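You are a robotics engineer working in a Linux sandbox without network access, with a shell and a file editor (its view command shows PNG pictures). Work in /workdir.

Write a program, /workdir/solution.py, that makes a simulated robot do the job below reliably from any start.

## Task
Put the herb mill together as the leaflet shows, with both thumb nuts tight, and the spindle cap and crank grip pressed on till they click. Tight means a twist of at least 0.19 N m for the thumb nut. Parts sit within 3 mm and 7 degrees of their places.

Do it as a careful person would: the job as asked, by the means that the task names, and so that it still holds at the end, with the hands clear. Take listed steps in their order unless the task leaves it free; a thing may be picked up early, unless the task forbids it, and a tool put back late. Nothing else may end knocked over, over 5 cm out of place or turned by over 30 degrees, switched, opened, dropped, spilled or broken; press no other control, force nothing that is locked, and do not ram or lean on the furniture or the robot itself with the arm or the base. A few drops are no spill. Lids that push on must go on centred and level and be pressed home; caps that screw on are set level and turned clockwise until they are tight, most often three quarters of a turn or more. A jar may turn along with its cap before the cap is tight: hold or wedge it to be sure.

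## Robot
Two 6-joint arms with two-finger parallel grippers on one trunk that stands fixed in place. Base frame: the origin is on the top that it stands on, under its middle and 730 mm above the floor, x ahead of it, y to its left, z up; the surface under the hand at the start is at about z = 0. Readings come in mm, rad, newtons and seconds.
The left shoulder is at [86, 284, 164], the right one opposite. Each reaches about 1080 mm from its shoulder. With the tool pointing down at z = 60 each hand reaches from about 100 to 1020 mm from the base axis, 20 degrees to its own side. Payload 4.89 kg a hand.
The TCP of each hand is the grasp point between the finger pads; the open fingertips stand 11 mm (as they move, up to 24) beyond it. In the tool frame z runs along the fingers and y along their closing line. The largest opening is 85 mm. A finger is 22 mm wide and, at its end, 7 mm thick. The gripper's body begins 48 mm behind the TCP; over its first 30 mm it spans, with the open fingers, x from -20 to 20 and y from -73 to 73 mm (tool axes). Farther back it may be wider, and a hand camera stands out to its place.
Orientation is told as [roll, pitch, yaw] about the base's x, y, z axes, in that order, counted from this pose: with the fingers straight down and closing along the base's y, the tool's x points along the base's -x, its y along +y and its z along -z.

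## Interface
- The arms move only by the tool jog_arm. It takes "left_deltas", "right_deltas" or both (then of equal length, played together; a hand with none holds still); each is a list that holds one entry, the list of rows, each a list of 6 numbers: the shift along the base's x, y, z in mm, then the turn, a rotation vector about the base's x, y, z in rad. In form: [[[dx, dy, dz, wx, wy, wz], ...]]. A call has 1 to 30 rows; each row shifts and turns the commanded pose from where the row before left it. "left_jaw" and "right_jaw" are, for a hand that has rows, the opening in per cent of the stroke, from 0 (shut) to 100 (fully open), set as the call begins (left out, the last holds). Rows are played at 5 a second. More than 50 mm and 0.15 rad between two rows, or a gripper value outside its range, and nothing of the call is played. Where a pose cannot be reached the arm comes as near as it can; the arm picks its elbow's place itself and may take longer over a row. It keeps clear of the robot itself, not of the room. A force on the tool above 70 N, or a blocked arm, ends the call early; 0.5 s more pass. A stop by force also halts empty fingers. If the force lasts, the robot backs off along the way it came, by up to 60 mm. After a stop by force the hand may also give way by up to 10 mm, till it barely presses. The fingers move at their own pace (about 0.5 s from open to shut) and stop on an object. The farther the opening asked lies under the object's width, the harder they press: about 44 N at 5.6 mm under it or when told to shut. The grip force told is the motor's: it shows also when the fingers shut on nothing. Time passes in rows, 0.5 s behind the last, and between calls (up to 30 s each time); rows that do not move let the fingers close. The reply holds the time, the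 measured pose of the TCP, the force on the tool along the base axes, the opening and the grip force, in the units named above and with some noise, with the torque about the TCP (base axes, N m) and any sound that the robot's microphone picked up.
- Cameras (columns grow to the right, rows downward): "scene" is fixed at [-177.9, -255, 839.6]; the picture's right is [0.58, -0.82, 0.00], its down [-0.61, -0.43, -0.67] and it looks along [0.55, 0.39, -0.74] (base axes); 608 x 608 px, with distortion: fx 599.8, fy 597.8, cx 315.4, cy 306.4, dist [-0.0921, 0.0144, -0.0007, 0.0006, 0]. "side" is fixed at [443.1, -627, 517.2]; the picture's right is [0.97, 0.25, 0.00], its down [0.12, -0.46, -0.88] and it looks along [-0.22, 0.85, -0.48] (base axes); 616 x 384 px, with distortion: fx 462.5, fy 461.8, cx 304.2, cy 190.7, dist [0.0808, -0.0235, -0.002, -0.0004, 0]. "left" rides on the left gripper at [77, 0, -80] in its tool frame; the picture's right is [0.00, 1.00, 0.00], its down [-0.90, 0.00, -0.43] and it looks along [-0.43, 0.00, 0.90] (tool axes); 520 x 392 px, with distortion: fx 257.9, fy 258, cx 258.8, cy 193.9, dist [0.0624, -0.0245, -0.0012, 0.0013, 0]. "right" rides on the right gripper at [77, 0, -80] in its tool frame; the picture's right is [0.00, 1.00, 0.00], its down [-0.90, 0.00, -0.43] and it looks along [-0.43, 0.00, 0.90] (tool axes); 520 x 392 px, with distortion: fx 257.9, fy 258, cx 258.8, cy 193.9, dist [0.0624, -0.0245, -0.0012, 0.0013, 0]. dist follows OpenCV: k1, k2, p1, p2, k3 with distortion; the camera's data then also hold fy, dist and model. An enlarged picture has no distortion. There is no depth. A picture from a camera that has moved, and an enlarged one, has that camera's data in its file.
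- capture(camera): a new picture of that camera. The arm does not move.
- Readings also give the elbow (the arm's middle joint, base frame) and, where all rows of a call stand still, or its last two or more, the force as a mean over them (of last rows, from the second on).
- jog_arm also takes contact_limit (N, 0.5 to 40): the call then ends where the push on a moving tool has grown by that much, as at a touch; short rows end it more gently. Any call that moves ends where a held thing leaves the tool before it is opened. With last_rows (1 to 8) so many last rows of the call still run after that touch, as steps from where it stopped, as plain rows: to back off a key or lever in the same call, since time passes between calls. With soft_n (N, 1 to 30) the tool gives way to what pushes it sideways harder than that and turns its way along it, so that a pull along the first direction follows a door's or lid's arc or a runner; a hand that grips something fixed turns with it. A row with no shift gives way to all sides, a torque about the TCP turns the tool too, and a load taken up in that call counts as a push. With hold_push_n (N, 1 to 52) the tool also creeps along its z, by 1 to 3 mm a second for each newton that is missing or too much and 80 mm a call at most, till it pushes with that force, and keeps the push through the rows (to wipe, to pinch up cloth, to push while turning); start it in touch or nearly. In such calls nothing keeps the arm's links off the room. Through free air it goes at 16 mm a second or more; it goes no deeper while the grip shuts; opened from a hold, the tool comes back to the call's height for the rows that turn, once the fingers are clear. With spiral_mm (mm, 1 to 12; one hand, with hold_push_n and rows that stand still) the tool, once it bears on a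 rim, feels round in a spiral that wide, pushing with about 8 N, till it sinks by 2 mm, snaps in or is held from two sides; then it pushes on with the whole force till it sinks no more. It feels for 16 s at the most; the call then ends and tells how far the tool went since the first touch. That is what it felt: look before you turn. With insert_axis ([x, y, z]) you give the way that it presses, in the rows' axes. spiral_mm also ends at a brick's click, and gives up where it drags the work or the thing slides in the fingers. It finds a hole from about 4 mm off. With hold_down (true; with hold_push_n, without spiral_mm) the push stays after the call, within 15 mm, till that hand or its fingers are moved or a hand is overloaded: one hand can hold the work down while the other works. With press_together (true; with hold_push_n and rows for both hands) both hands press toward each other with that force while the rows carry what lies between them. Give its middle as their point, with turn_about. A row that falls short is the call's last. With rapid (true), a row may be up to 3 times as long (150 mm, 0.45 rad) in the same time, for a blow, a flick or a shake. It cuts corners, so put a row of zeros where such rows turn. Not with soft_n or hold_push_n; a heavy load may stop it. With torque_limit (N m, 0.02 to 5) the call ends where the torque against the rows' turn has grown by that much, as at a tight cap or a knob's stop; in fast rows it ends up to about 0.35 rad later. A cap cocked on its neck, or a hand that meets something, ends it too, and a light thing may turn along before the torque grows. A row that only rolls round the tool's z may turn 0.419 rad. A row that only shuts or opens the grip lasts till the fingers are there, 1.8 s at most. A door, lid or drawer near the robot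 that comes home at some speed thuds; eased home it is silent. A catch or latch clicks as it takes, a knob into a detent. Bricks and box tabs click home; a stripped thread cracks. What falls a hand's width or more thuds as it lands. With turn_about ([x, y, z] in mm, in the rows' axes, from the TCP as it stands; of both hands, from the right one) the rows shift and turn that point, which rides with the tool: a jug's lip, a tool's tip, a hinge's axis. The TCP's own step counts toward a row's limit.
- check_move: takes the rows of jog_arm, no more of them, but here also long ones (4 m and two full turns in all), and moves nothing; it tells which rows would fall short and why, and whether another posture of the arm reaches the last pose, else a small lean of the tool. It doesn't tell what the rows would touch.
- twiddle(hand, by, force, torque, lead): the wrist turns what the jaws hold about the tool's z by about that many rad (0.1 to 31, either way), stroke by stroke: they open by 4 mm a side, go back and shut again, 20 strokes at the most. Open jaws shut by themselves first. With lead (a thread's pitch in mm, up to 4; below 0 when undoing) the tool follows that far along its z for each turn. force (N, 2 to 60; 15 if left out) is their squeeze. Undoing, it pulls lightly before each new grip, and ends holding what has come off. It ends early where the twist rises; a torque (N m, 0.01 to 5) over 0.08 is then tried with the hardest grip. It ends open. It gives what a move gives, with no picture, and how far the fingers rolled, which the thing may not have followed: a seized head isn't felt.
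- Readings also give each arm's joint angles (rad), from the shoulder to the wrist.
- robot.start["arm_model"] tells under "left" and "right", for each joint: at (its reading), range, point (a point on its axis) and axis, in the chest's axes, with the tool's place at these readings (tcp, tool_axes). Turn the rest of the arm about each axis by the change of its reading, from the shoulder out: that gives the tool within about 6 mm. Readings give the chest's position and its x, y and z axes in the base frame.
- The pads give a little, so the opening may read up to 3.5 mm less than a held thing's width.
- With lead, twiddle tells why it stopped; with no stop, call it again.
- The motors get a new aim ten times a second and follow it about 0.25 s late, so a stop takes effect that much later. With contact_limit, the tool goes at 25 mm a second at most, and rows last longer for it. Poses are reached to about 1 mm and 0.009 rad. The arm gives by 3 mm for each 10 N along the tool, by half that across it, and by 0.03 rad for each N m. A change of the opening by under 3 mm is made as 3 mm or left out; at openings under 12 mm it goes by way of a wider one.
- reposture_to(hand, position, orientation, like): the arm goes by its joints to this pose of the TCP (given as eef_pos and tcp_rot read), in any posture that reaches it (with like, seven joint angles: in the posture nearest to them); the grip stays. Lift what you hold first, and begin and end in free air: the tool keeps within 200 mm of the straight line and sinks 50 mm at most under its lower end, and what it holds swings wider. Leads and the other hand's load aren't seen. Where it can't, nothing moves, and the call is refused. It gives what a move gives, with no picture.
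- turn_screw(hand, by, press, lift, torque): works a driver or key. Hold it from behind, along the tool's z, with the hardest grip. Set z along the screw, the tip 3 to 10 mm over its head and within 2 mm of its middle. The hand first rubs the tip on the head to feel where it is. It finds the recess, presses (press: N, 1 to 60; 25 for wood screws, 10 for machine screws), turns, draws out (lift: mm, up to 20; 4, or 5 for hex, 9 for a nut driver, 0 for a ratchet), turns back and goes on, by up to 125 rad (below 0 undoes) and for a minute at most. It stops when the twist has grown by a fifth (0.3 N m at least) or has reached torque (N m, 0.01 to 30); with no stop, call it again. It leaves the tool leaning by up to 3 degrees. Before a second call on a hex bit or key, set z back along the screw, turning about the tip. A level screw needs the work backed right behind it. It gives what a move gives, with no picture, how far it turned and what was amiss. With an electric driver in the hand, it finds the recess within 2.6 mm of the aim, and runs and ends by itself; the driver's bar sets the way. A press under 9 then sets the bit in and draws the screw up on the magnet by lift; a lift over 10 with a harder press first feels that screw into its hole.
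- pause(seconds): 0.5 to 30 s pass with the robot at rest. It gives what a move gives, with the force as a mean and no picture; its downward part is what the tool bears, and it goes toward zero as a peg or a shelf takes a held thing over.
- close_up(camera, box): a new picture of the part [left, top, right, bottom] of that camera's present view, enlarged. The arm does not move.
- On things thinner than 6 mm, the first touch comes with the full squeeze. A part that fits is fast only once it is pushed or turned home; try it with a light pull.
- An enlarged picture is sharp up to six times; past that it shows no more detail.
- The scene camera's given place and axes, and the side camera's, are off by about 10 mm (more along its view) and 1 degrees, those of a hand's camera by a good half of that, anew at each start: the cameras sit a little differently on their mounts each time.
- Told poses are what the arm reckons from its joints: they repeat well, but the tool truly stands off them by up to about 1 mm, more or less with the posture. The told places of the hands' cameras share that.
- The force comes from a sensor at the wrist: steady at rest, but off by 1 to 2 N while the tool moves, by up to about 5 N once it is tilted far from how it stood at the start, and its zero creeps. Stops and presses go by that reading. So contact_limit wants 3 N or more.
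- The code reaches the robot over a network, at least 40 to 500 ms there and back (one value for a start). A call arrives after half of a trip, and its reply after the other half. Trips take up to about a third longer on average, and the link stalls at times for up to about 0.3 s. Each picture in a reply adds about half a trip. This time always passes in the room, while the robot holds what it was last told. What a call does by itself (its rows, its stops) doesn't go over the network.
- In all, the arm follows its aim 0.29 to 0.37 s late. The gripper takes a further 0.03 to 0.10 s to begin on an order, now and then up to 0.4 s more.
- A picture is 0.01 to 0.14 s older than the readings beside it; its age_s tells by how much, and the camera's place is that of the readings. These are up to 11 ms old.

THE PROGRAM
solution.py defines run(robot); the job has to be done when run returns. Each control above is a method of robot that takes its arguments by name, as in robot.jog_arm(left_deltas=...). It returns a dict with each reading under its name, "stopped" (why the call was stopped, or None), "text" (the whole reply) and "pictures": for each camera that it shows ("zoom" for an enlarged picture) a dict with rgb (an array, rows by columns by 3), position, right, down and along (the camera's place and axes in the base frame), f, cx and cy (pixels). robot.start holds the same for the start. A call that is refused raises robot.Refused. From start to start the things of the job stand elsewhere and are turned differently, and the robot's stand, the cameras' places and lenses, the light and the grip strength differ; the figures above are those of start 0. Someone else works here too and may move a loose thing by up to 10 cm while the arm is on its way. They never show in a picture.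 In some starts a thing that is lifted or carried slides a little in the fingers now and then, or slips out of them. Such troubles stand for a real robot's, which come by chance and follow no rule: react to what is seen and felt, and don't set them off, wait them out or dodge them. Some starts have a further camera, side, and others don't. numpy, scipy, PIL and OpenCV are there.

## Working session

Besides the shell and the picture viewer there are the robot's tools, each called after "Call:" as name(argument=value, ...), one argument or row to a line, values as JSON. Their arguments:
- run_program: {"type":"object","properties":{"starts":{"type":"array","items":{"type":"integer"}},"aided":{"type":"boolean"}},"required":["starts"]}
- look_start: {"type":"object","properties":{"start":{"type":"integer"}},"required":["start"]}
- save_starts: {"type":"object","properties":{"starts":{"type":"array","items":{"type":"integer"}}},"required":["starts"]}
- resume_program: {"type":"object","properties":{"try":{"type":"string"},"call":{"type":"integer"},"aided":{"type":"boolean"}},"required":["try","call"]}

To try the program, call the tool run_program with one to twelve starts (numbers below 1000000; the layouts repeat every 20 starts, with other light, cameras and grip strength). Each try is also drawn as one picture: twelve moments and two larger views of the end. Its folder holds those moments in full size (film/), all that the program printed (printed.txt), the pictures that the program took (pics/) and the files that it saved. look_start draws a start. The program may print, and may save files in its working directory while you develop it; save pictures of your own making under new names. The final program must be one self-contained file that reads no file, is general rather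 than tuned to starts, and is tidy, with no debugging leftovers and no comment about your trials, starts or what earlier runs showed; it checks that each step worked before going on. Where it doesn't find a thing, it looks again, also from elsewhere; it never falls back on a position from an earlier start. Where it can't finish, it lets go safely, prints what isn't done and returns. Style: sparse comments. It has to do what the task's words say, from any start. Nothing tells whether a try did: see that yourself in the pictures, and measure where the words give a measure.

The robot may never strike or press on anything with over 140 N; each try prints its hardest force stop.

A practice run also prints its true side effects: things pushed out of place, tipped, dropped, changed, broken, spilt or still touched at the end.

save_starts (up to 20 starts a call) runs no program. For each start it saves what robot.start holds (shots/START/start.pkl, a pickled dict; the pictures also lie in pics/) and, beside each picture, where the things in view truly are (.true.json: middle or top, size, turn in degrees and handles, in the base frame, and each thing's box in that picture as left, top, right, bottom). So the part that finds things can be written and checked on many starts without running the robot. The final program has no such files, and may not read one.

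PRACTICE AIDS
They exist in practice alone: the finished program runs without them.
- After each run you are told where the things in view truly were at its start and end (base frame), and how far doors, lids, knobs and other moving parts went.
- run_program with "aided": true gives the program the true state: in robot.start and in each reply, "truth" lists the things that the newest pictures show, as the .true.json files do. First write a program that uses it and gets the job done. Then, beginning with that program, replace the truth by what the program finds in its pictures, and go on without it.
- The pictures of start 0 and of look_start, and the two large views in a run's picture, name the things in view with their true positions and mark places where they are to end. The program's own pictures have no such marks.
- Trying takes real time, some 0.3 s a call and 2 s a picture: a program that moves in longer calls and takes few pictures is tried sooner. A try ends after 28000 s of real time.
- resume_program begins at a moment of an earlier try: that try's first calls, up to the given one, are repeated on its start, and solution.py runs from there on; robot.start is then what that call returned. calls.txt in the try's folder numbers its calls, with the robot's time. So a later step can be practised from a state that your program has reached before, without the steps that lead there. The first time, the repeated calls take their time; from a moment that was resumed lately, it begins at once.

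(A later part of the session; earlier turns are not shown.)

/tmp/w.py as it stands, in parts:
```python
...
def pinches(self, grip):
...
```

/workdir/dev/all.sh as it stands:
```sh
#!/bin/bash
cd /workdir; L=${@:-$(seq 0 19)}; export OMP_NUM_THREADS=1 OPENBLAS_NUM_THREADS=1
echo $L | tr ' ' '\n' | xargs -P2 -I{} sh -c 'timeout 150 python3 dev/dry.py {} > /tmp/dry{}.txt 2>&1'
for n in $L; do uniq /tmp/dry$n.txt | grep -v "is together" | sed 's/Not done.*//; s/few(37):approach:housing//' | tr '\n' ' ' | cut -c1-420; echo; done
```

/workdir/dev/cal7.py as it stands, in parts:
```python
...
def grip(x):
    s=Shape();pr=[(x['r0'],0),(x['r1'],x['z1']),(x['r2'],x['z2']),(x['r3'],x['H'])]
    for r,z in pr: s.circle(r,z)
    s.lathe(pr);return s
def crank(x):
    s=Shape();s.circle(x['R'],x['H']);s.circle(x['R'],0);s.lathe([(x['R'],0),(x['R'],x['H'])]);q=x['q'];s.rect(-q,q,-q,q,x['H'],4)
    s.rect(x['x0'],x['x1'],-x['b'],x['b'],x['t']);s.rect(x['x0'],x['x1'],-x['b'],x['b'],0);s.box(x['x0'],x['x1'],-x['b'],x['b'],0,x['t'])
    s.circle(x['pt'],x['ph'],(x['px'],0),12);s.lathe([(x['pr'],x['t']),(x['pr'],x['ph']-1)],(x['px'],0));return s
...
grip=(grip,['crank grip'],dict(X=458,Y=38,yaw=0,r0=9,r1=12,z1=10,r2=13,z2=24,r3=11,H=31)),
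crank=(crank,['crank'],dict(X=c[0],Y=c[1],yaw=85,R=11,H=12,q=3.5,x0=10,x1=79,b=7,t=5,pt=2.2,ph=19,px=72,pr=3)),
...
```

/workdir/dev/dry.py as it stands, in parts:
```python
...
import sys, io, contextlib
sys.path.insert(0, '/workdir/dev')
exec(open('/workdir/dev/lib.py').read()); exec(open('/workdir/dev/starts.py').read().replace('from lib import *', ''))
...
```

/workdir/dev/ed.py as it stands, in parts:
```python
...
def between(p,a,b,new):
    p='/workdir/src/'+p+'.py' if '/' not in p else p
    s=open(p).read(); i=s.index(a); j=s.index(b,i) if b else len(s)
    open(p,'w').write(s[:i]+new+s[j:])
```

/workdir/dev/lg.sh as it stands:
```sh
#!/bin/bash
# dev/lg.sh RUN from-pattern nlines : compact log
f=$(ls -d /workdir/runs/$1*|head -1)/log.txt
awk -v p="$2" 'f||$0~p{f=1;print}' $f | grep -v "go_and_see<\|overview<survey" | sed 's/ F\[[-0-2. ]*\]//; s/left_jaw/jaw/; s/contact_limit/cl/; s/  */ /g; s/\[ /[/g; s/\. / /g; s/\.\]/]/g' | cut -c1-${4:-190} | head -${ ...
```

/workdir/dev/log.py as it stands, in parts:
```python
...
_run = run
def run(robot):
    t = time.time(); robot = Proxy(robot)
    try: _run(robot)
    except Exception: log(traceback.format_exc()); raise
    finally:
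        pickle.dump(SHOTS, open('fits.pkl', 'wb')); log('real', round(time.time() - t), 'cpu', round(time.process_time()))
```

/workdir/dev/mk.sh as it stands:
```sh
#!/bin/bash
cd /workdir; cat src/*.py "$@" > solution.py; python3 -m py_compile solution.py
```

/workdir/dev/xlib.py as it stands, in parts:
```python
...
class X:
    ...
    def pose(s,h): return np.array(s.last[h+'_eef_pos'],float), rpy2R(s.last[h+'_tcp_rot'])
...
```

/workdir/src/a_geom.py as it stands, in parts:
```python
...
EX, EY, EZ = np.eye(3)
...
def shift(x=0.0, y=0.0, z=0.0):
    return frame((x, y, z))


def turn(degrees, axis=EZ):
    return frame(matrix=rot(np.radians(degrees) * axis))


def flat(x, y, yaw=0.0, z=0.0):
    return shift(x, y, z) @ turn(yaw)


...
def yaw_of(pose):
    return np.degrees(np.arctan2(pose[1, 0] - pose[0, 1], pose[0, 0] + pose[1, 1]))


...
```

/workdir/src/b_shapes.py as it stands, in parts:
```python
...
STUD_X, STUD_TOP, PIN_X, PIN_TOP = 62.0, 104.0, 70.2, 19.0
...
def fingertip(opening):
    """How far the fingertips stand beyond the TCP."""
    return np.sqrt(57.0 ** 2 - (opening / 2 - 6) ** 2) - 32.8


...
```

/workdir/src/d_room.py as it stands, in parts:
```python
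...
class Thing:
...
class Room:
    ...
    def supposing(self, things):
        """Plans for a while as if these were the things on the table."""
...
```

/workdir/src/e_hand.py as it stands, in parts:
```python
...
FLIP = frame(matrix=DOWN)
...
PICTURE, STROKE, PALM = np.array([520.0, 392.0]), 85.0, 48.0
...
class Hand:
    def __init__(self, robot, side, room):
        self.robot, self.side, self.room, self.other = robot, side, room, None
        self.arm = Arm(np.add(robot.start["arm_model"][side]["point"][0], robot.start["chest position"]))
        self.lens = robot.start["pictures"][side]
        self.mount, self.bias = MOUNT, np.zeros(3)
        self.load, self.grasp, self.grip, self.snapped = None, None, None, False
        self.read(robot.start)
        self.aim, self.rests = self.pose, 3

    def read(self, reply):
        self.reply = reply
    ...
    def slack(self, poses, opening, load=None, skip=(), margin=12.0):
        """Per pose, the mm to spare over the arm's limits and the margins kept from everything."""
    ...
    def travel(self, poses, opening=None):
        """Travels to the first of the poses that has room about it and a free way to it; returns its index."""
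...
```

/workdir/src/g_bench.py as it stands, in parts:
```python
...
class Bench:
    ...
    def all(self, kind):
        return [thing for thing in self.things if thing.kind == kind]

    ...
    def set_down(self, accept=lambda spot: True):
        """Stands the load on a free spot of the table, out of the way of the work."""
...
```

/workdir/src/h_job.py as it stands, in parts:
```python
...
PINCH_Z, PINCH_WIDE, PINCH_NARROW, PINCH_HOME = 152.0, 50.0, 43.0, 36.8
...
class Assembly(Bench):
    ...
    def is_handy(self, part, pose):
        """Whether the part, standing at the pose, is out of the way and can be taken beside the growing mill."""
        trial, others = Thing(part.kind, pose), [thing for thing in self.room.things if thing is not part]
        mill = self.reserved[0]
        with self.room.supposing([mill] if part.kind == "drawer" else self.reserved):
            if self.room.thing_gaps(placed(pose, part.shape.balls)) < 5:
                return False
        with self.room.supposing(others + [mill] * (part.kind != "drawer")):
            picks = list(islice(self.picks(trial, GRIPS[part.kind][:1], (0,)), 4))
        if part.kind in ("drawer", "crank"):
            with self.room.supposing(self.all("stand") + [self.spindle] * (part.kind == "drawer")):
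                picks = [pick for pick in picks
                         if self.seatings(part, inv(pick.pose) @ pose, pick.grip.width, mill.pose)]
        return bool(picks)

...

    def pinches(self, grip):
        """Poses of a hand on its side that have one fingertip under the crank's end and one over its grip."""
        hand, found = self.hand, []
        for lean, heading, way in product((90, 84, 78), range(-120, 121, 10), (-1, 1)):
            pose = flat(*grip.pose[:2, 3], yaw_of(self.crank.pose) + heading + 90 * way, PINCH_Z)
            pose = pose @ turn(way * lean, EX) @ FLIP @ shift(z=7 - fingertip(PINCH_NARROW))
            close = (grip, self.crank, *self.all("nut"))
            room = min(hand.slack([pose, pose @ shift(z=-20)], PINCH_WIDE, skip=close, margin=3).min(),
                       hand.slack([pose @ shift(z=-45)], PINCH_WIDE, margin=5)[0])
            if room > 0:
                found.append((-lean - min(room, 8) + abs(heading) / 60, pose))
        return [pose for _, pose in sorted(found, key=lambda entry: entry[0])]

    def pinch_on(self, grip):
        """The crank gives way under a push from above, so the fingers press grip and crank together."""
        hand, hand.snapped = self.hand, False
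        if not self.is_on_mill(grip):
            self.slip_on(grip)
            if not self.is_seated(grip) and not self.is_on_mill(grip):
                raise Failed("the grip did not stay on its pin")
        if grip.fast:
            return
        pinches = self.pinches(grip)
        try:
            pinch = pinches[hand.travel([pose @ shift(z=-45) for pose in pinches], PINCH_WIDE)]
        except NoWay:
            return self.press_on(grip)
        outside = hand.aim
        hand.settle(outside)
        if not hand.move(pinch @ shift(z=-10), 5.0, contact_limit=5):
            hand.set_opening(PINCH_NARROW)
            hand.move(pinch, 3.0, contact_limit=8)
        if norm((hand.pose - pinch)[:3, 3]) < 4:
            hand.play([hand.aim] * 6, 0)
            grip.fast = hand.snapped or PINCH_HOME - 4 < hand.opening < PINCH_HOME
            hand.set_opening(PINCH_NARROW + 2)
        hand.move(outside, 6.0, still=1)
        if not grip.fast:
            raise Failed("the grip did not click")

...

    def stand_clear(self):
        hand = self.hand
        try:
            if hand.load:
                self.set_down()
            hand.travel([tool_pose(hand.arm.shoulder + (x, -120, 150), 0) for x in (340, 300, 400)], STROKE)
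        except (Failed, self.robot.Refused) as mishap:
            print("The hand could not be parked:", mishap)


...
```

```bash
cd /workdir; for s in 6 0; do dev/lg.sh 028_start$s "== pinch_on" 75 170 | grep -v "settle<\|follow<travel<overview\|take<lift\|follow<travel<go_and\|check_hold"; echo; done
```

```text
== pinch_on grip
== slip_on grip
 fit127 inspect<see grip q0.79 d[0.3 0.8 0 0 0 0 ] at [499.6 -158.5 0 ] yaw 0.0
#529 t887 rise<lift<fetch l [499.3 -157.9 72.9] [0 -0 90] w25.5 g29 
 TRUTH grip [500.0, -159.0, 55.0] yaw 109.0 tilt 0 z [39.0, 70.0]
#532 t892 follow<travel<approach l [349.8 106.8 195.7] [0 -0 86] w25.5 g29 
 TRUTH grip [350.0, 106.0, 177.0] yaw 105.0 tilt 0 z [162.0, 193.0]
 fit133 approach<slip_on housing q0.94 d[-1 -0.4 0 0 0 -0 ] at [355.3 178.6 0 ] yaw -94.2
#538 t898 lower<slip_on<pinch_on l [349.9 107.1 170.8] [-0 -0 86] w25.5 g29 cl=4 
 TRUTH crank [354.0, 142.0, 143.0] yaw -95.0 tilt 5 z [129.0, 156.0]
 TRUTH grip [351.0, 106.0, 153.0] yaw 105.0 tilt 1 z [137.0, 168.0]
#539 t900 set_opening<let_go<slip_on l [349.9 107.1 170.7] [0 -0 86] w37.4 g0 jaw=44.1 
 TRUTH grip [350.0, 105.0, 152.0] yaw 103.0 tilt 5 z [135.0, 169.0]
#540 t901 rise<slip_on<pinch_on l [349.7 107.3 200.7] [0 -0 86] w37.4 g0 
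== is_seated grip
 fit134 measure_mill<is_seated housing q0.84 d[-0.5 -0.4 0 0 0 0 ] at [355.3 178.1 0 ] yaw -94.1
 fit135 is_seated<pinch_on grip q0.65 d[0.8 -0.3 -2 -0.4 0.8 0 ] at [349.2 105.5 136.2] yaw -94.1
 fit136 is_seated<pinch_on grip q0.69 d[0.5 -0.3 -30.9 -0.3 1.7 0 ] at [349.2 105.8 136.3] yaw -94.1
 -> True
#551 t917 follow<travel<pinch_on l [349.5 115.8 222.4] [-55 8 -83] w50.3 g0 F[1 4 3] jaw=58.8 
#552 t922 follow<travel<pinch_on l [344.8 47.8 152.4] [-90 0 175] w50.3 g0 F[1 4 6] jaw=58.8 
#556 t928 pinch_on<fit<run l [348 81.2 152.3] [-90 0 175] w50.3 g0 F[1 4 5] cl=5 
#557 t929 set_opening<pinch_on<fit l [347.1 81.4 152.3] [-90 0 176] w43.3 g1 F[1 4 5] jaw=50.6 
#558 t930 pinch_on<fit<run l [348.2 90.9 152.7] [-90 0 176] w43.3 g0 F[1 4 5] cl=8 
 TRUTH grip [350.0, 107.0, 153.0] yaw 103.0 tilt 4 z [137.0, 170.0]
#559 t937 pinch_on<fit<run l [348.2 90.7 152.5] [-90 0 176] w36.3 g29 F[1 4 5] jaw=0 heard: snap
 TRUTH grip [350.0, 108.0, 155.0] yaw 103.0 tilt 2 z [139.0, 171.0]
#560 t938 set_opening<pinch_on<fit l [348.4 91.8 152.5] [-90 0 176] w45.1 g0 F[1 4 5] jaw=52.9 
#561 t941 pinch_on<fit<run l [345.4 47.1 152.4] [-90 0 176] w45.1 g0 F[1 5 6] 
== is_seated grip
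 fit137 measure_mill<is_seated housing q0.87 d[0.5 -0.4 0 0 0 -0 ] at [354.8 177.6 0 ] yaw -94.1
 fit138 is_seated<fit grip q0.50 d[0.8 -0.4 -3 0.1 0.1 0 ] at [348.6 105 135.2] yaw -94.1
 fit139 is_seated<fit grip q0.37 d[0.4 -0.4 -30.4 0.2 1 -0 ] at [348.6 105.4 136.8] yaw -94.1
 -> True
== press_on cap
 fit140 inspect<see cap q0.90 d[-0.6 -0.5 0 0 0 0 ] at [253.7 13.3 0 ] yaw 0.0
#580 t961 rise<lift<fetch l [253.3 13.5 67.4] [0 0 180] w19.6 g29 
 TRUTH cap [255.0, 13.0, 48.0] yaw 53.0 tilt 0 z [40.0, 55.0]
#583 t965 follow<travel<approach l [354.6 176.5 190.5] [0 -0 176] w19.6 g28 
 TRUTH cap [356.0, 177.0, 171.0] yaw 49.0 tilt 0 z [163.0, 178.0]
 fit146 approach<press_on housing q0.86 d[0.1 0.4 0 0 0 -0.2] at [355.2 177.4 0 ] yaw -94.3
#586 t968 lower<press_on<fit l [354.6 176.4 176.4] [0 -0 176] w19.6 g29 cl=4 stopped in row 6 (left hand): TOUCH
 TRUTH cap [356.0, 176.0, 157.0] yaw 49.0 tilt 0 z [149.0, 165.0]
#587 t970 press_on<fit<run l [355.1 176.4 175.1] [0 0 176] w19.6 g29 hold_push_n=12 heard: snap

== pinch_on grip
== slip_on grip
 fit136 inspect<see grip q0.83 d[-0.3 -1.2 0 0 0 0 ] at [243.4 -138.5 0 ] yaw 0.0
#529 t914 rise<lift<fetch l [242.8 -138.2 74.1] [0 0 -75] w25.7 g44 
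 TRUTH grip [243.0, -138.0, 55.0] yaw 56.0 tilt 0 z [40.0, 71.0]
#532 t918 follow<travel<approach l [354 190.9 195.8] [0 0 -68] w25.7 g44 
 TRUTH grip [354.0, 190.0, 177.0] yaw 52.0 tilt 0 z [162.0, 193.0]
 fit142 approach<slip_on housing q0.81 d[0.4 0.7 -0 0 -0 -0 ] at [368.2 121.4 0.6] yaw 96.8
#538 t925 lower<slip_on<pinch_on l [354.2 190.5 170.9] [0 -0 -68] w25.7 g44 cl=4 
 TRUTH grip [355.0, 190.0, 152.0] yaw 53.0 tilt 1 z [137.0, 168.0]
#539 t926 set_opening<let_go<slip_on l [354.2 190.5 170.9] [0 -0 -68] w37.9 g0 jaw=44.4 
 TRUTH grip [353.0, 191.0, 153.0] yaw 53.0 tilt 5 z [136.0, 169.0]
#540 t928 rise<slip_on<pinch_on l [354.4 190.2 200.4] [-0 -0 -68] w37.9 g0 
== is_seated grip
 fit143 measure_mill<is_seated housing q0.74 d[0.1 0.2 -0 0 -0 -0.1] at [368.7 121.2 0.6] yaw 96.7
 fit144 is_seated<pinch_on grip q0.51 d[1.1 1.4 -2 0.5 0.6 0 ] at [353 191.2 136.7] yaw 96.7
 fit145 is_seated<pinch_on grip q0.51 d[1.3 1.3 -29.8 -0.5 1.6 -0 ] at [353.1 191.4 137.9] yaw 96.7
 -> True
== press_on grip
#551 t938 follow<take<press_on l [353 192 203.5] [-1 -1 -69] w41.5 g0 jaw=49.4 
 fit146 take<press_on grip q0.56 d[-0.3 0.2 0 0 -0 -0 ] at [352.8 190.9 136.7] yaw 96.7
#553 t940 take<press_on<pinch_on l [353.5 191.8 170.5] [-1 -1 -69] w41.5 g0 cl=7 
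#557 t945 set_opening<take<press_on l [353.5 191.8 170.5] [-1 -0 -68] w25.7 g44 jaw=0 
#558 t947 press_on<pinch_on<fit l [353.8 191.7 160.7] [-1 -0 -68] w25.7 g44 F[-1 5 9] hold_push_n=12 heard: snap
 TRUTH crank [361.0, 154.0, 141.0] yaw 100.0 tilt 15 z [120.0, 162.0]
 TRUTH grip [354.0, 191.0, 143.0] yaw 53.0 tilt 12 z [124.0, 162.0]
#559 t948 set_opening<let_go<press_on l [353.8 191.8 160.6] [-1 -0 -68] w37.9 g0 jaw=44.4 
#560 t950 rise<press_on<pinch_on l [353.5 191.9 188.3] [-1 -0 -68] w37.9 g0 
== is_seated grip
 fit147 measure_mill<is_seated housing q0.71 d[-0.1 -0.1 0 -0 -0 -0 ] at [368.9 121.1 0.6] yaw 96.7
 fit148 is_seated<fit grip q0.54 d[0.7 0.1 -1.3 0.2 -0.1 0 ] at [354.5 191 137.5] yaw 96.7
 fit149 is_seated<fit grip q0.55 d[1 -0.3 -29.4 -1.2 0.7 -0 ] at [354.8 191.3 138.3] yaw 96.7
 -> True
== press_on cap
 fit150 inspect<see cap q0.87 d[-0.1 -1.5 0 0 0 0 ] at [184.7 -59.9 0 ] yaw 0.0
#582 t972 rise<lift<fetch l [184.2 -59.7 67.1] [0 -0 -75] w19.7 g44 
 TRUTH cap [184.0, -60.0, 48.0] yaw 180.0 tilt 0 z [40.0, 55.0]
#585 t976 follow<travel<approach l [367.2 121.3 190.2] [-0 0 -68] w19.7 g44 
 TRUTH cap [367.0, 121.0, 171.0] yaw -174.0 tilt 0 z [163.0, 179.0]
 fit156 approach<press_on housing q0.80 d[0 0.7 -0 0 0 0.1] at [368.2 121.1 0.6] yaw 96.8
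#588 t979 lower<press_on<fit l [367.6 121 176.1] [-0 0 -68] w19.7 g44 cl=4 stopped in row 6 (left hand): TOUCH
 TRUTH cap [367.0, 121.0, 157.0] yaw -174.0 tilt 0 z [149.0, 165.0]
#589 t980 press_on<fit<run l [368.1 120.9 174.8] [0 -0 -68] w19.7 g44 hold_push_n=12 heard: snap
#590 t982 set_opening<let_go<press_on l [368 120.9 174.9] [0 -0 -68] w31.2 g0 jaw=37.3 
```

View /workdir/runs/028_start6/film.png

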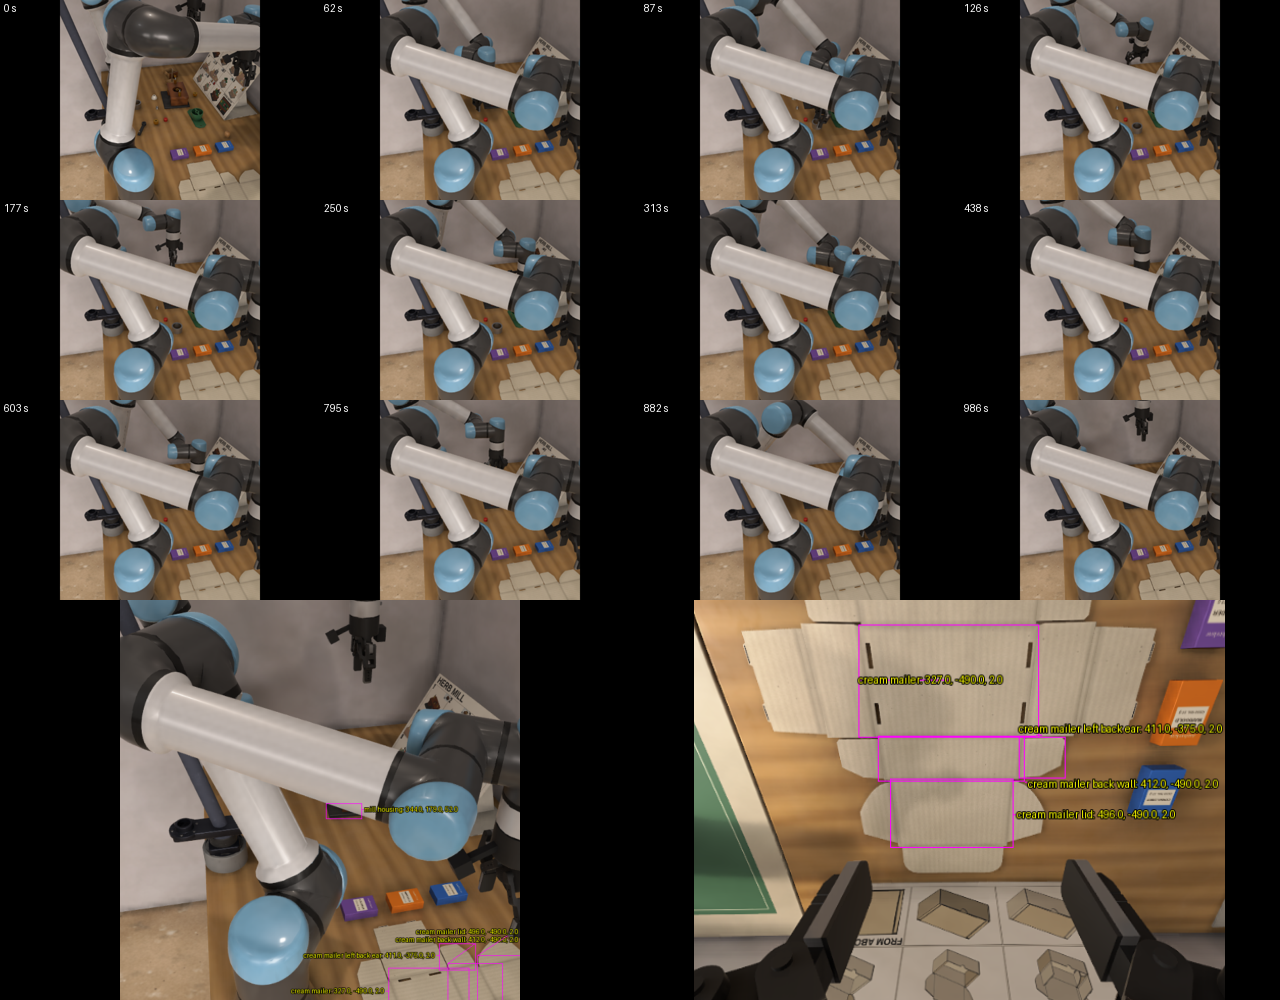

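```bash
cd /workdir && for s in 6 0; do tail -22 runs/028_start$s/log.txt | grep TRUTH; done; cat > /tmp/e.py <<'EOF'
import sys
sys.path.insert(0,'/workdir/dev'); from ed import *
between('h_job', "    def pinches(self, grip):", "    def pinch_on(", '''    def pinches(self, pin):
        """Poses of a hand on its side that have one fingertip under the crank's end and one over its grip."""
        hand, close = self.hand, (self.crank, *self.all("grip"), *self.all("nut"))
        lean, heading, way = np.array(list(product((90, 84, 78), range(-120, 121, 10), (-1, 1)))).T
        poses = np.array([flat(*pin[:2, 3], yaw_of(pin) + yaw, PINCH_Z) @ turn(roll, EX)
                          for yaw, roll in zip(heading + 90 * way, way * lean)])
        poses = poses @ FLIP @ shift(z=7 - fingertip(PINCH_NARROW))
        room = np.minimum(hand.slack(poses, PINCH_WIDE, skip=close, margin=3),
                          hand.slack(poses @ shift(z=-45), PINCH_WIDE, margin=5))
        order = np.argsort(abs(heading) / 60 - lean - np.minimum(room, 8))
        return poses[order[room[order] > 0]]

''')
sub('h_job',
("""        pinches = self.pinches(grip)
        try:
            pinch = pinches[hand.travel([pose @ shift(z=-45) for pose in pinches], PINCH_WIDE)]
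""", """        pinches = self.pinches(flat(*grip.pose[:2, 3], yaw_of(self.crank.pose)))
        try:
            pinch = pinches[hand.travel(pinches @ shift(z=-45), PINCH_WIDE)]
"""),
("""                    return False
        with room.supposing(fixed + [Thing("housing", site)]):
""", """                    return False
            if spare and len(self.pinches(site @ shift(PIN_X))) < 6:
                return False
        with room.supposing(fixed + [Thing("housing", site)]):
"""))
between('h_job', "    def stand_clear(self):", "\n\ndef run(", '''    def stand_clear(self):
        for hand in (self.hand, self.idle):
            try:
                if hand.load:
                    self.set_down()
                hand.travel([shift(-x, 0, z) @ hand.home for x, z in ((0, 0), (40, 30), (100, 30))], STROKE)
            except (Failed, self.robot.Refused) as mishap:
                print(f"The {hand.side} hand could not be parked:", mishap)
''')
sub('e_hand', ("self.aim, self.rests = self.pose, 3\n\n", "self.home, self.aim, self.rests = self.pose, self.pose, 3\n\n"))
EOF
python3 /tmp/e.py && dev/all.sh 0 2 3 4 13 8
```

```text
      TRUTH cap [356.0, 177.0, 171.0] yaw 49.0 tilt 0 z [163.0, 178.0]
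      TRUTH cap [356.0, 176.0, 157.0] yaw 49.0 tilt 0 z [149.0, 165.0]
      TRUTH cap [367.0, 121.0, 171.0] yaw -174.0 tilt 0 z [163.0, 179.0]
      TRUTH cap [367.0, 121.0, 157.0] yaw -174.0 tilt 0 z [149.0, 165.0]
--- 0 The nut took a twist of 0.30 N m.    clock 524 calls 243 cpu 20 site[ 3. 24. 24.] out:ring>260,230 pitch:cone:25 out:cone>260,110 PINCH lean84 head120 

--- 2 The nut took a twist of 0.30 N m.    clock 576 calls 255 cpu 20 site[ 27. -27.   0.] out:drawer>350,380 pitch:cap:25 out:cap>230,-100 pitch:spring:25 out:spring>440,350 PINCH lean90 head-90 

--- 3 The nut took a twist of 0.30 N m.    clock 569 calls 261 cpu 28 site[ 56. 115.  24.] slow:choose_site::10 pitch:drawer:35 out:drawer>200,-100 out:nut>380,-40 pitch:nut:25 out:nut>320,380 pitch:cone:45 out:cone>470,-130 pitch:housing:15 PINCH lean90 head-0 

--- 4 The nut took a twist of 0.30 N m.    clock 665 calls 294 cpu 41 site[-12.  36. -24.] slow:choose_site::9 out:crank>200,80 pitch:drawer:35 out:drawer>230,20 out:nut>500,-70 pitch:cone:25 out:cone>200,140 out:cap>200,-130 pitch:spring:15 out:spring>440,110 pitch:grip:15 out:grip>320,80 PINCH lean84 head-120 

--- 13 The nut took a twist of 0.30 N m.    clock 581 calls 264 cpu 29 site[-91. 127.   0.] slow:choose_site::8 pitch:ring:35 out:ring>320,170 pitch:drawer:25 out:drawer>290,260 pitch:cone:35 out:cone>410,200 out:spring>350,-70 pitch:housing:25 PINCH lean90 head-120 

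--- 8 The nut took a twist of 0.30 N m.    clock 527 calls 251 cpu 20 pitch:ring:15 out:ring>440,290 pitch:drawer:15 out:drawer>260,230 out:nut>260,110 out:cone>230,20 PINCH lean84 head-20 
```

```bash
cd /workdir && dev/mk.sh dev/log.py
```

```text
(no output)
```

Call:
run_program(
  starts=[3,13,4,20],
  aided=true,
)

```text
start 3: the program ran to its end; ended at 706 s after 539 calls; force stops 0; side effects: none; picture: runs/029_start3/film.png
truly, at the start (base frame, mm): mill housing middle [223.0, 192.0, 52.0], turned -113.0 degrees; catch drawer middle [218.0, 417.0, 19.0], turned -151.0 degrees; spindle middle [375.0, 211.0, 59.0], turned -59.0 degrees; burr spring middle [134.0, 64.0, 6.0], turned 173.0 degrees; cone burr middle [54.0, 283.0, 10.0], turned -97.0 degrees; ring burr middle [371.0, 322.0, 15.0], turned 95.0 degrees; hopper middle [352.0, -139.0, 21.0], turned -86.0 degrees; crank middle [271.0, -71.0, 10.0], turned 64.0 degrees; thumb nut middle [201.0, 7.0, 11.0], turned 23.0 degrees; thumb nut middle [78.0, 82.0, 11.0], turned 19.0 degrees; spindle cap middle [252.0, -146.0, 8.0], turned -156.0 degrees; crank grip middle [131.0, -117.0, 16.0], turned 121.0 degrees; leaflet middle [534.0, 115.0, 133.0], turned -90.0 degrees; spindle stand middle [375.0, 211.0, 15.0], turned -59.0 degrees
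truly, at the end (base frame, mm): mill housing middle [288.0, 67.0, 52.0], turned -97.0 degrees; catch drawer middle [247.0, 71.0, 22.0], turned 83.0 degrees; spindle middle [375.0, 211.0, 59.0], turned -59.0 degrees; burr spring middle [320.0, 291.0, 6.0], turned 84.0 degrees; cone burr middle [380.0, -41.0, 10.0], turned 113.0 degrees; ring burr middle [371.0, 322.0, 15.0], turned 95.0 degrees; hopper middle [352.0, -139.0, 21.0], turned -86.0 degrees; crank middle [285.0, -76.0, 10.0], turned 45.0 degrees; thumb nut middle [259.0, 230.0, 11.0], turned 68.0 degrees; thumb nut middle [410.0, 80.0, 11.0], turned -117.0 degrees; spindle cap middle [252.0, -146.0, 8.0], turned -156.0 degrees; crank grip middle [131.0, -117.0, 16.0], turned 121.0 degrees; leaflet middle [536.0, 116.0, 133.0], turned -91.0 degrees; spindle stand middle [375.0, 211.0, 15.0], turned -59.0 degrees
truly, parts that move: cream mailer left lid wing turns from 90 (shut) to 0 (open) degrees: 0 at the start, 0 to 0 on the way, 0 at the end; cream mailer lid turns from 90 (shut) to 0 (open) degrees: -0 at the start, -0 to -0 on the way, -0 at the end; cream mailer tuck flap turns from 90 (shut) to 0 (open) degrees: -0 at the start, -0 to -0 on the way, -0 at the end; cream mailer left inner wall turns from 90 (shut) to 0 (open) degrees: 0 at the start, 0 to 0 on the way, 0 at the end; cream mailer left back ear turns from 90 (shut) to 0 (open) degrees: 0 at the start, 0 to 0 on the way, 0 at the end
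Trying again: the left hand has no free way
Trying again: the drawer is no longer where it was
Trying again: the drawer has shifted in the fingers
Trying again: it did not check out
Trying again: it did not check out
Trying again: it did not check out
Trying again: it did not check out
Trying again: it did not check out
Trying again: it did not check out
Trying again: it did not check out
Stopped while fitting the drawer: it did not check out. Not done: fitting the drawer, fitting the spindle, fitting the spring, fitting the cone, fitting the ring, fitting the hopper, fitting the nut, fitting the nut, fitting the crank, fitting the grip, fitting the cap

start 13: the program ran to its end; ended at 355 s after 220 calls; force stops 0; side effects: none; picture: runs/029_start13/film.png
truly, at the start (base frame, mm): mill housing middle [142.0, 128.0, 52.0], turned 167.0 degrees; catch drawer middle [186.0, 268.0, 19.0], turned 94.0 degrees; spindle middle [381.0, 314.0, 59.0], turned -71.0 degrees; burr spring middle [318.0, -26.0, 6.0], turned 132.0 degrees; cone burr middle [285.0, 457.0, 10.0], turned -45.0 degrees; ring burr middle [212.0, 425.0, 15.0], turned 138.0 degrees; hopper middle [478.0, -152.0, 21.0], turned -92.0 degrees; crank middle [407.0, 77.0, 10.0], turned -135.0 degrees; thumb nut middle [385.0, -138.0, 11.0], turned 74.0 degrees; thumb nut middle [404.0, -12.0, 11.0], turned -16.0 degrees; spindle cap middle [233.0, -172.0, 8.0], turned 3.0 degrees; crank grip middle [458.0, -27.0, 16.0], turned -130.0 degrees; leaflet middle [631.0, 109.0, 133.0], turned -90.0 degrees; spindle stand middle [381.0, 314.0, 15.0], turned -71.0 degrees; cornflower tea packet middle [460.0, -272.0, 10.0], turned -90.0 degrees; marigold tea packet middle [360.0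, -272.0, 10.0], turned -90.0 degrees
truly, at the end (base frame, mm): mill housing middle [142.0, 128.0, 52.0], turned 167.0 degrees; catch drawer middle [183.0, 268.0, 19.0], turned 94.0 degrees; spindle middle [381.0, 314.0, 59.0], turned -71.0 degrees; burr spring middle [318.0, -26.0, 6.0], turned 132.0 degrees; cone burr middle [285.0, 457.0, 10.0], turned -45.0 degrees; ring burr middle [320.0, 170.0, 15.0], turned 138.0 degrees; hopper middle [478.0, -152.0, 21.0], turned -92.0 degrees; crank middle [407.0, 77.0, 10.0], turned -135.0 degrees; thumb nut middle [385.0, -138.0, 11.0], turned 74.0 degrees; thumb nut middle [404.0, -12.0, 11.0], turned -16.0 degrees; spindle cap middle [233.0, -172.0, 8.0], turned 3.0 degrees; crank grip middle [458.0, -27.0, 16.0], turned -130.0 degrees; leaflet middle [631.0, 109.0, 133.0], turned -90.0 degrees; spindle stand middle [381.0, 314.0, 15.0], turned -71.0 degrees; cornflower tea packet middle [460.0, -272.0, 10.0], turned -90.0 degrees; marigold tea packet middle [360.0, -272.0, 10.0], turned -90.0 degrees
truly, parts that move: cream mailer left back ear turns from 90 (shut) to 0 (open) degrees: 0 at the start, 0 to 0 on the way, 0 at the end; cream mailer back wall turns from 90 (shut) to 0 (open) degrees: -0 at the start, -0 to -0 on the way, -0 at the end; cream mailer left outer wall turns from 90 (shut) to 0 (open) degrees: -0 at the start, -0 to -0 on the way, -0 at the end
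Trying again: the fingers did not close on the drawer
Trying again: the fingers did not close on the drawer
Trying again: the fingers did not close on the drawer
Trying again: the fingers did not close on the drawer
Trying again: the fingers did not close on the drawer
Trying again: the fingers did not close on the drawer
Trying again: the fingers did not close on the drawer
Trying again: the fingers did not close on the drawer
Stopped while making room: the fingers did not close on the drawer. Not done: making room, fitting the drawer, fitting the spindle, fitting the spring, fitting the cone, fitting the ring, fitting the hopper, fitting the nut, fitting the nut, fitting the crank, fitting the grip, fitting the cap

start 4: the program ran to its end; ended at 1602 s after 876 calls; force stops 0; side effects: none; picture: runs/029_start4/film.png
truly, at the start (base frame, mm): mill housing middle [370.0, 254.0, 52.0], turned 90.0 degrees; catch drawer middle [194.0, 344.0, 19.0], turned 171.0 degrees; spindle middle [376.0, 433.0, 59.0], turned -110.0 degrees; burr spring middle [275.0, 370.0, 6.0], turned -177.0 degrees; cone burr middle [199.0, 536.0, 10.0], turned -130.0 degrees; ring burr middle [452.0, 550.0, 15.0], turned -79.0 degrees; hopper middle [370.0, -7.0, 21.0], turned -96.0 degrees; crank middle [31.0, 114.0, 10.0], turned 31.0 degrees; thumb nut middle [235.0, 217.0, 11.0], turned 178.0 degrees; thumb nut middle [480.0, 14.0, 11.0], turned -175.0 degrees; spindle cap middle [320.0, 138.0, 8.0], turned -114.0 degrees; crank grip middle [76.0, 192.0, 16.0], turned -105.0 degrees; cornflower tea packet middle [410.0, -122.0, 10.0], turned -90.0 degrees; spindle stand middle [376.0, 433.0, 15.0], turned -110.0 degrees; leaflet middle [577.0, 288.0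, 133.0], turned -88.0 degrees; marigold tea packet middle [310.0, -122.0, 10.0], turned -90.0 degrees
truly, at the end (base frame, mm): mill housing middle [337.0, 242.0, 52.0], turned 83.0 degrees; catch drawer middle [342.0, 242.0, 29.0], turned 83.0 degrees; spindle middle [324.0, 244.0, 103.0], turned -98.0 degrees; burr spring middle [324.0, 243.0, 72.0], turned -154.0 degrees; cone burr middle [324.0, 243.0, 88.0], turned -151.0 degrees; ring burr middle [324.0, 244.0, 75.0], turned -86.0 degrees; hopper middle [324.0, 244.0, 111.0], turned -97.0 degrees; crank middle [329.0, 279.0, 144.0], turned 82.0 degrees; thumb nut middle [317.0, 182.0, 105.0], turned 157.0 degrees; thumb nut middle [332.0, 305.0, 105.0], turned 166.0 degrees; spindle cap middle [324.0, 245.0, 156.0], turned -121.0 degrees; crank grip middle [334.0, 315.0, 153.0], turned -66.0 degrees; cornflower tea packet middle [410.0, -122.0, 10.0], turned -90.0 degrees; spindle stand middle [376.0, 433.0, 15.0], turned -110.0 degrees; leaflet middle [577.0, 288.0, 133.0], turned -88.0 degrees; marigold tea packet middle [310.0, -122.0, 10.0], turned -90.0 degrees
truly, parts that move: cream mailer lid turns from 90 (shut) to 0 (open) degrees: -0 at the start, -0 to -0 on the way, -0 at the end; cream mailer tuck flap turns from 90 (shut) to 0 (open) degrees: -0 at the start, -0 to -0 on the way, -0 at the end; cream mailer left lid wing turns from 90 (shut) to 0 (open) degrees: 0 at the start, 0 to 0 on the way, 0 at the end; cream mailer right back ear turns from 90 (shut) to 0 (open) degrees: 0 at the start, 0 to 0 on the way, 0 at the end; cream mailer right lid wing turns from 90 (shut) to 0 (open) degrees: 0 at the start, 0 to 0 on the way, 0 at the end; cream mailer back wall turns from 90 (shut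) to 0 (open) degrees: -0 at the start, -0 to -0 on the way, -0 at the end; cream mailer left inner wall turns from 90 (shut) to 0 (open) degrees: 0 at the start, 0 to 0 on the way, 0 at the end
Trying again: the drawer has shifted in the fingers
Trying again: the drawer has shifted in the fingers
Trying again: the drawer has shifted in the fingers
Trying again: the drawer has shifted in the fingers
Trying again: it did not check out
Trying again: the ring has shifted in the fingers
The nut took a twist of 0.23 N m.
The nut took a twist of 0.20 N m.
The herb mill is together.

start 20: the program ran to its end; ended at 1221 s after 678 calls; force stops 0; side effects: none; picture: runs/029_start20/film.png
truly, at the start (base frame, mm): mill housing middle [415.0, 122.0, 52.0], turned 97.0 degrees; catch drawer middle [384.0, 435.0, 19.0], turned -140.0 degrees; spindle middle [361.0, 318.0, 59.0], turned -70.0 degrees; burr spring middle [189.0, 124.0, 6.0], turned -82.0 degrees; cone burr middle [193.0, 310.0, 10.0], turned -35.0 degrees; ring burr middle [286.0, 198.0, 15.0], turned -81.0 degrees; hopper middle [459.0, -95.0, 21.0], turned -87.0 degrees; crank middle [254.0, -58.0, 10.0], turned -81.0 degrees; thumb nut middle [222.0, 38.0, 11.0], turned -29.0 degrees; thumb nut middle [327.0, -8.0, 11.0], turned 119.0 degrees; spindle cap middle [184.0, -60.0, 8.0], turned 179.0 degrees; crank grip middle [243.0, -139.0, 16.0], turned 57.0 degrees; leaflet middle [613.0, 169.0, 133.0], turned -91.0 degrees; cornflower tea packet middle [460.0, -222.0, 10.0], turned -90.0 degrees; marigold tea packet middle [360.0, -222.0, 10.0], turned -90.0 degrees; spindle stand middle [361.0, 318.0, 15.0], turned -70.0 degrees
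truly, at the end (base frame, mm): mill housing middle [385.0, 121.0, 52.0], turned 104.0 degrees; catch drawer middle [390.0, 123.0, 29.0], turned 104.0 degrees; spindle middle [373.0, 119.0, 103.0], turned -74.0 degrees; burr spring middle [373.0, 119.0, 72.0], turned -87.0 degrees; cone burr middle [373.0, 118.0, 88.0], turned -8.0 degrees; ring burr middle [373.0, 119.0, 75.0], turned -79.0 degrees; hopper middle [373.0, 118.0, 111.0], turned -76.0 degrees; crank middle [364.0, 152.0, 144.0], turned 105.0 degrees; thumb nut middle [358.0, 179.0, 105.0], turned -55.0 degrees; thumb nut middle [388.0, 58.0, 105.0], turned 95.0 degrees; spindle cap middle [373.0, 119.0, 156.0], turned 178.0 degrees; crank grip middle [354.0, 187.0, 153.0], turned 62.0 degrees; leaflet middle [613.0, 169.0, 133.0], turned -91.0 degrees; cornflower tea packet middle [460.0, -222.0, 10.0], turned -90.0 degrees; marigold tea packet middle [360.0, -222.0, 10.0], turned -90.0 degrees; spindle stand middle [361.0, 318.0, 15.0], turned -70.0 degrees
truly, parts that move: cream mailer back wall turns from 90 (shut) to 0 (open) degrees: -0 at the start, -0 to -0 on the way, -0 at the end; cream mailer left back ear turns from 90 (shut) to 0 (open) degrees: 0 at the start, 0 to 0 on the way, 0 at the end; cream mailer lid turns from 90 (shut) to 0 (open) degrees: -0 at the start, -0 to -0 on the way, -0 at the end; cream mailer left inner wall turns from 90 (shut) to 0 (open) degrees: 0 at the start, 0 to 0 on the way, 0 at the end; cream mailer left wall top turns from 90 (shut) to 0 (open) degrees: 0 at the start, 0 to 0 on the way, 0 at the end
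Trying again: it did not check out
Trying again: the hopper slipped out of the fingers
The nut took a twist of 0.30 N m.
The nut took a twist of 0.34 N m.
Trying again: the fingers did not close on the grip
The herb mill is together.
```

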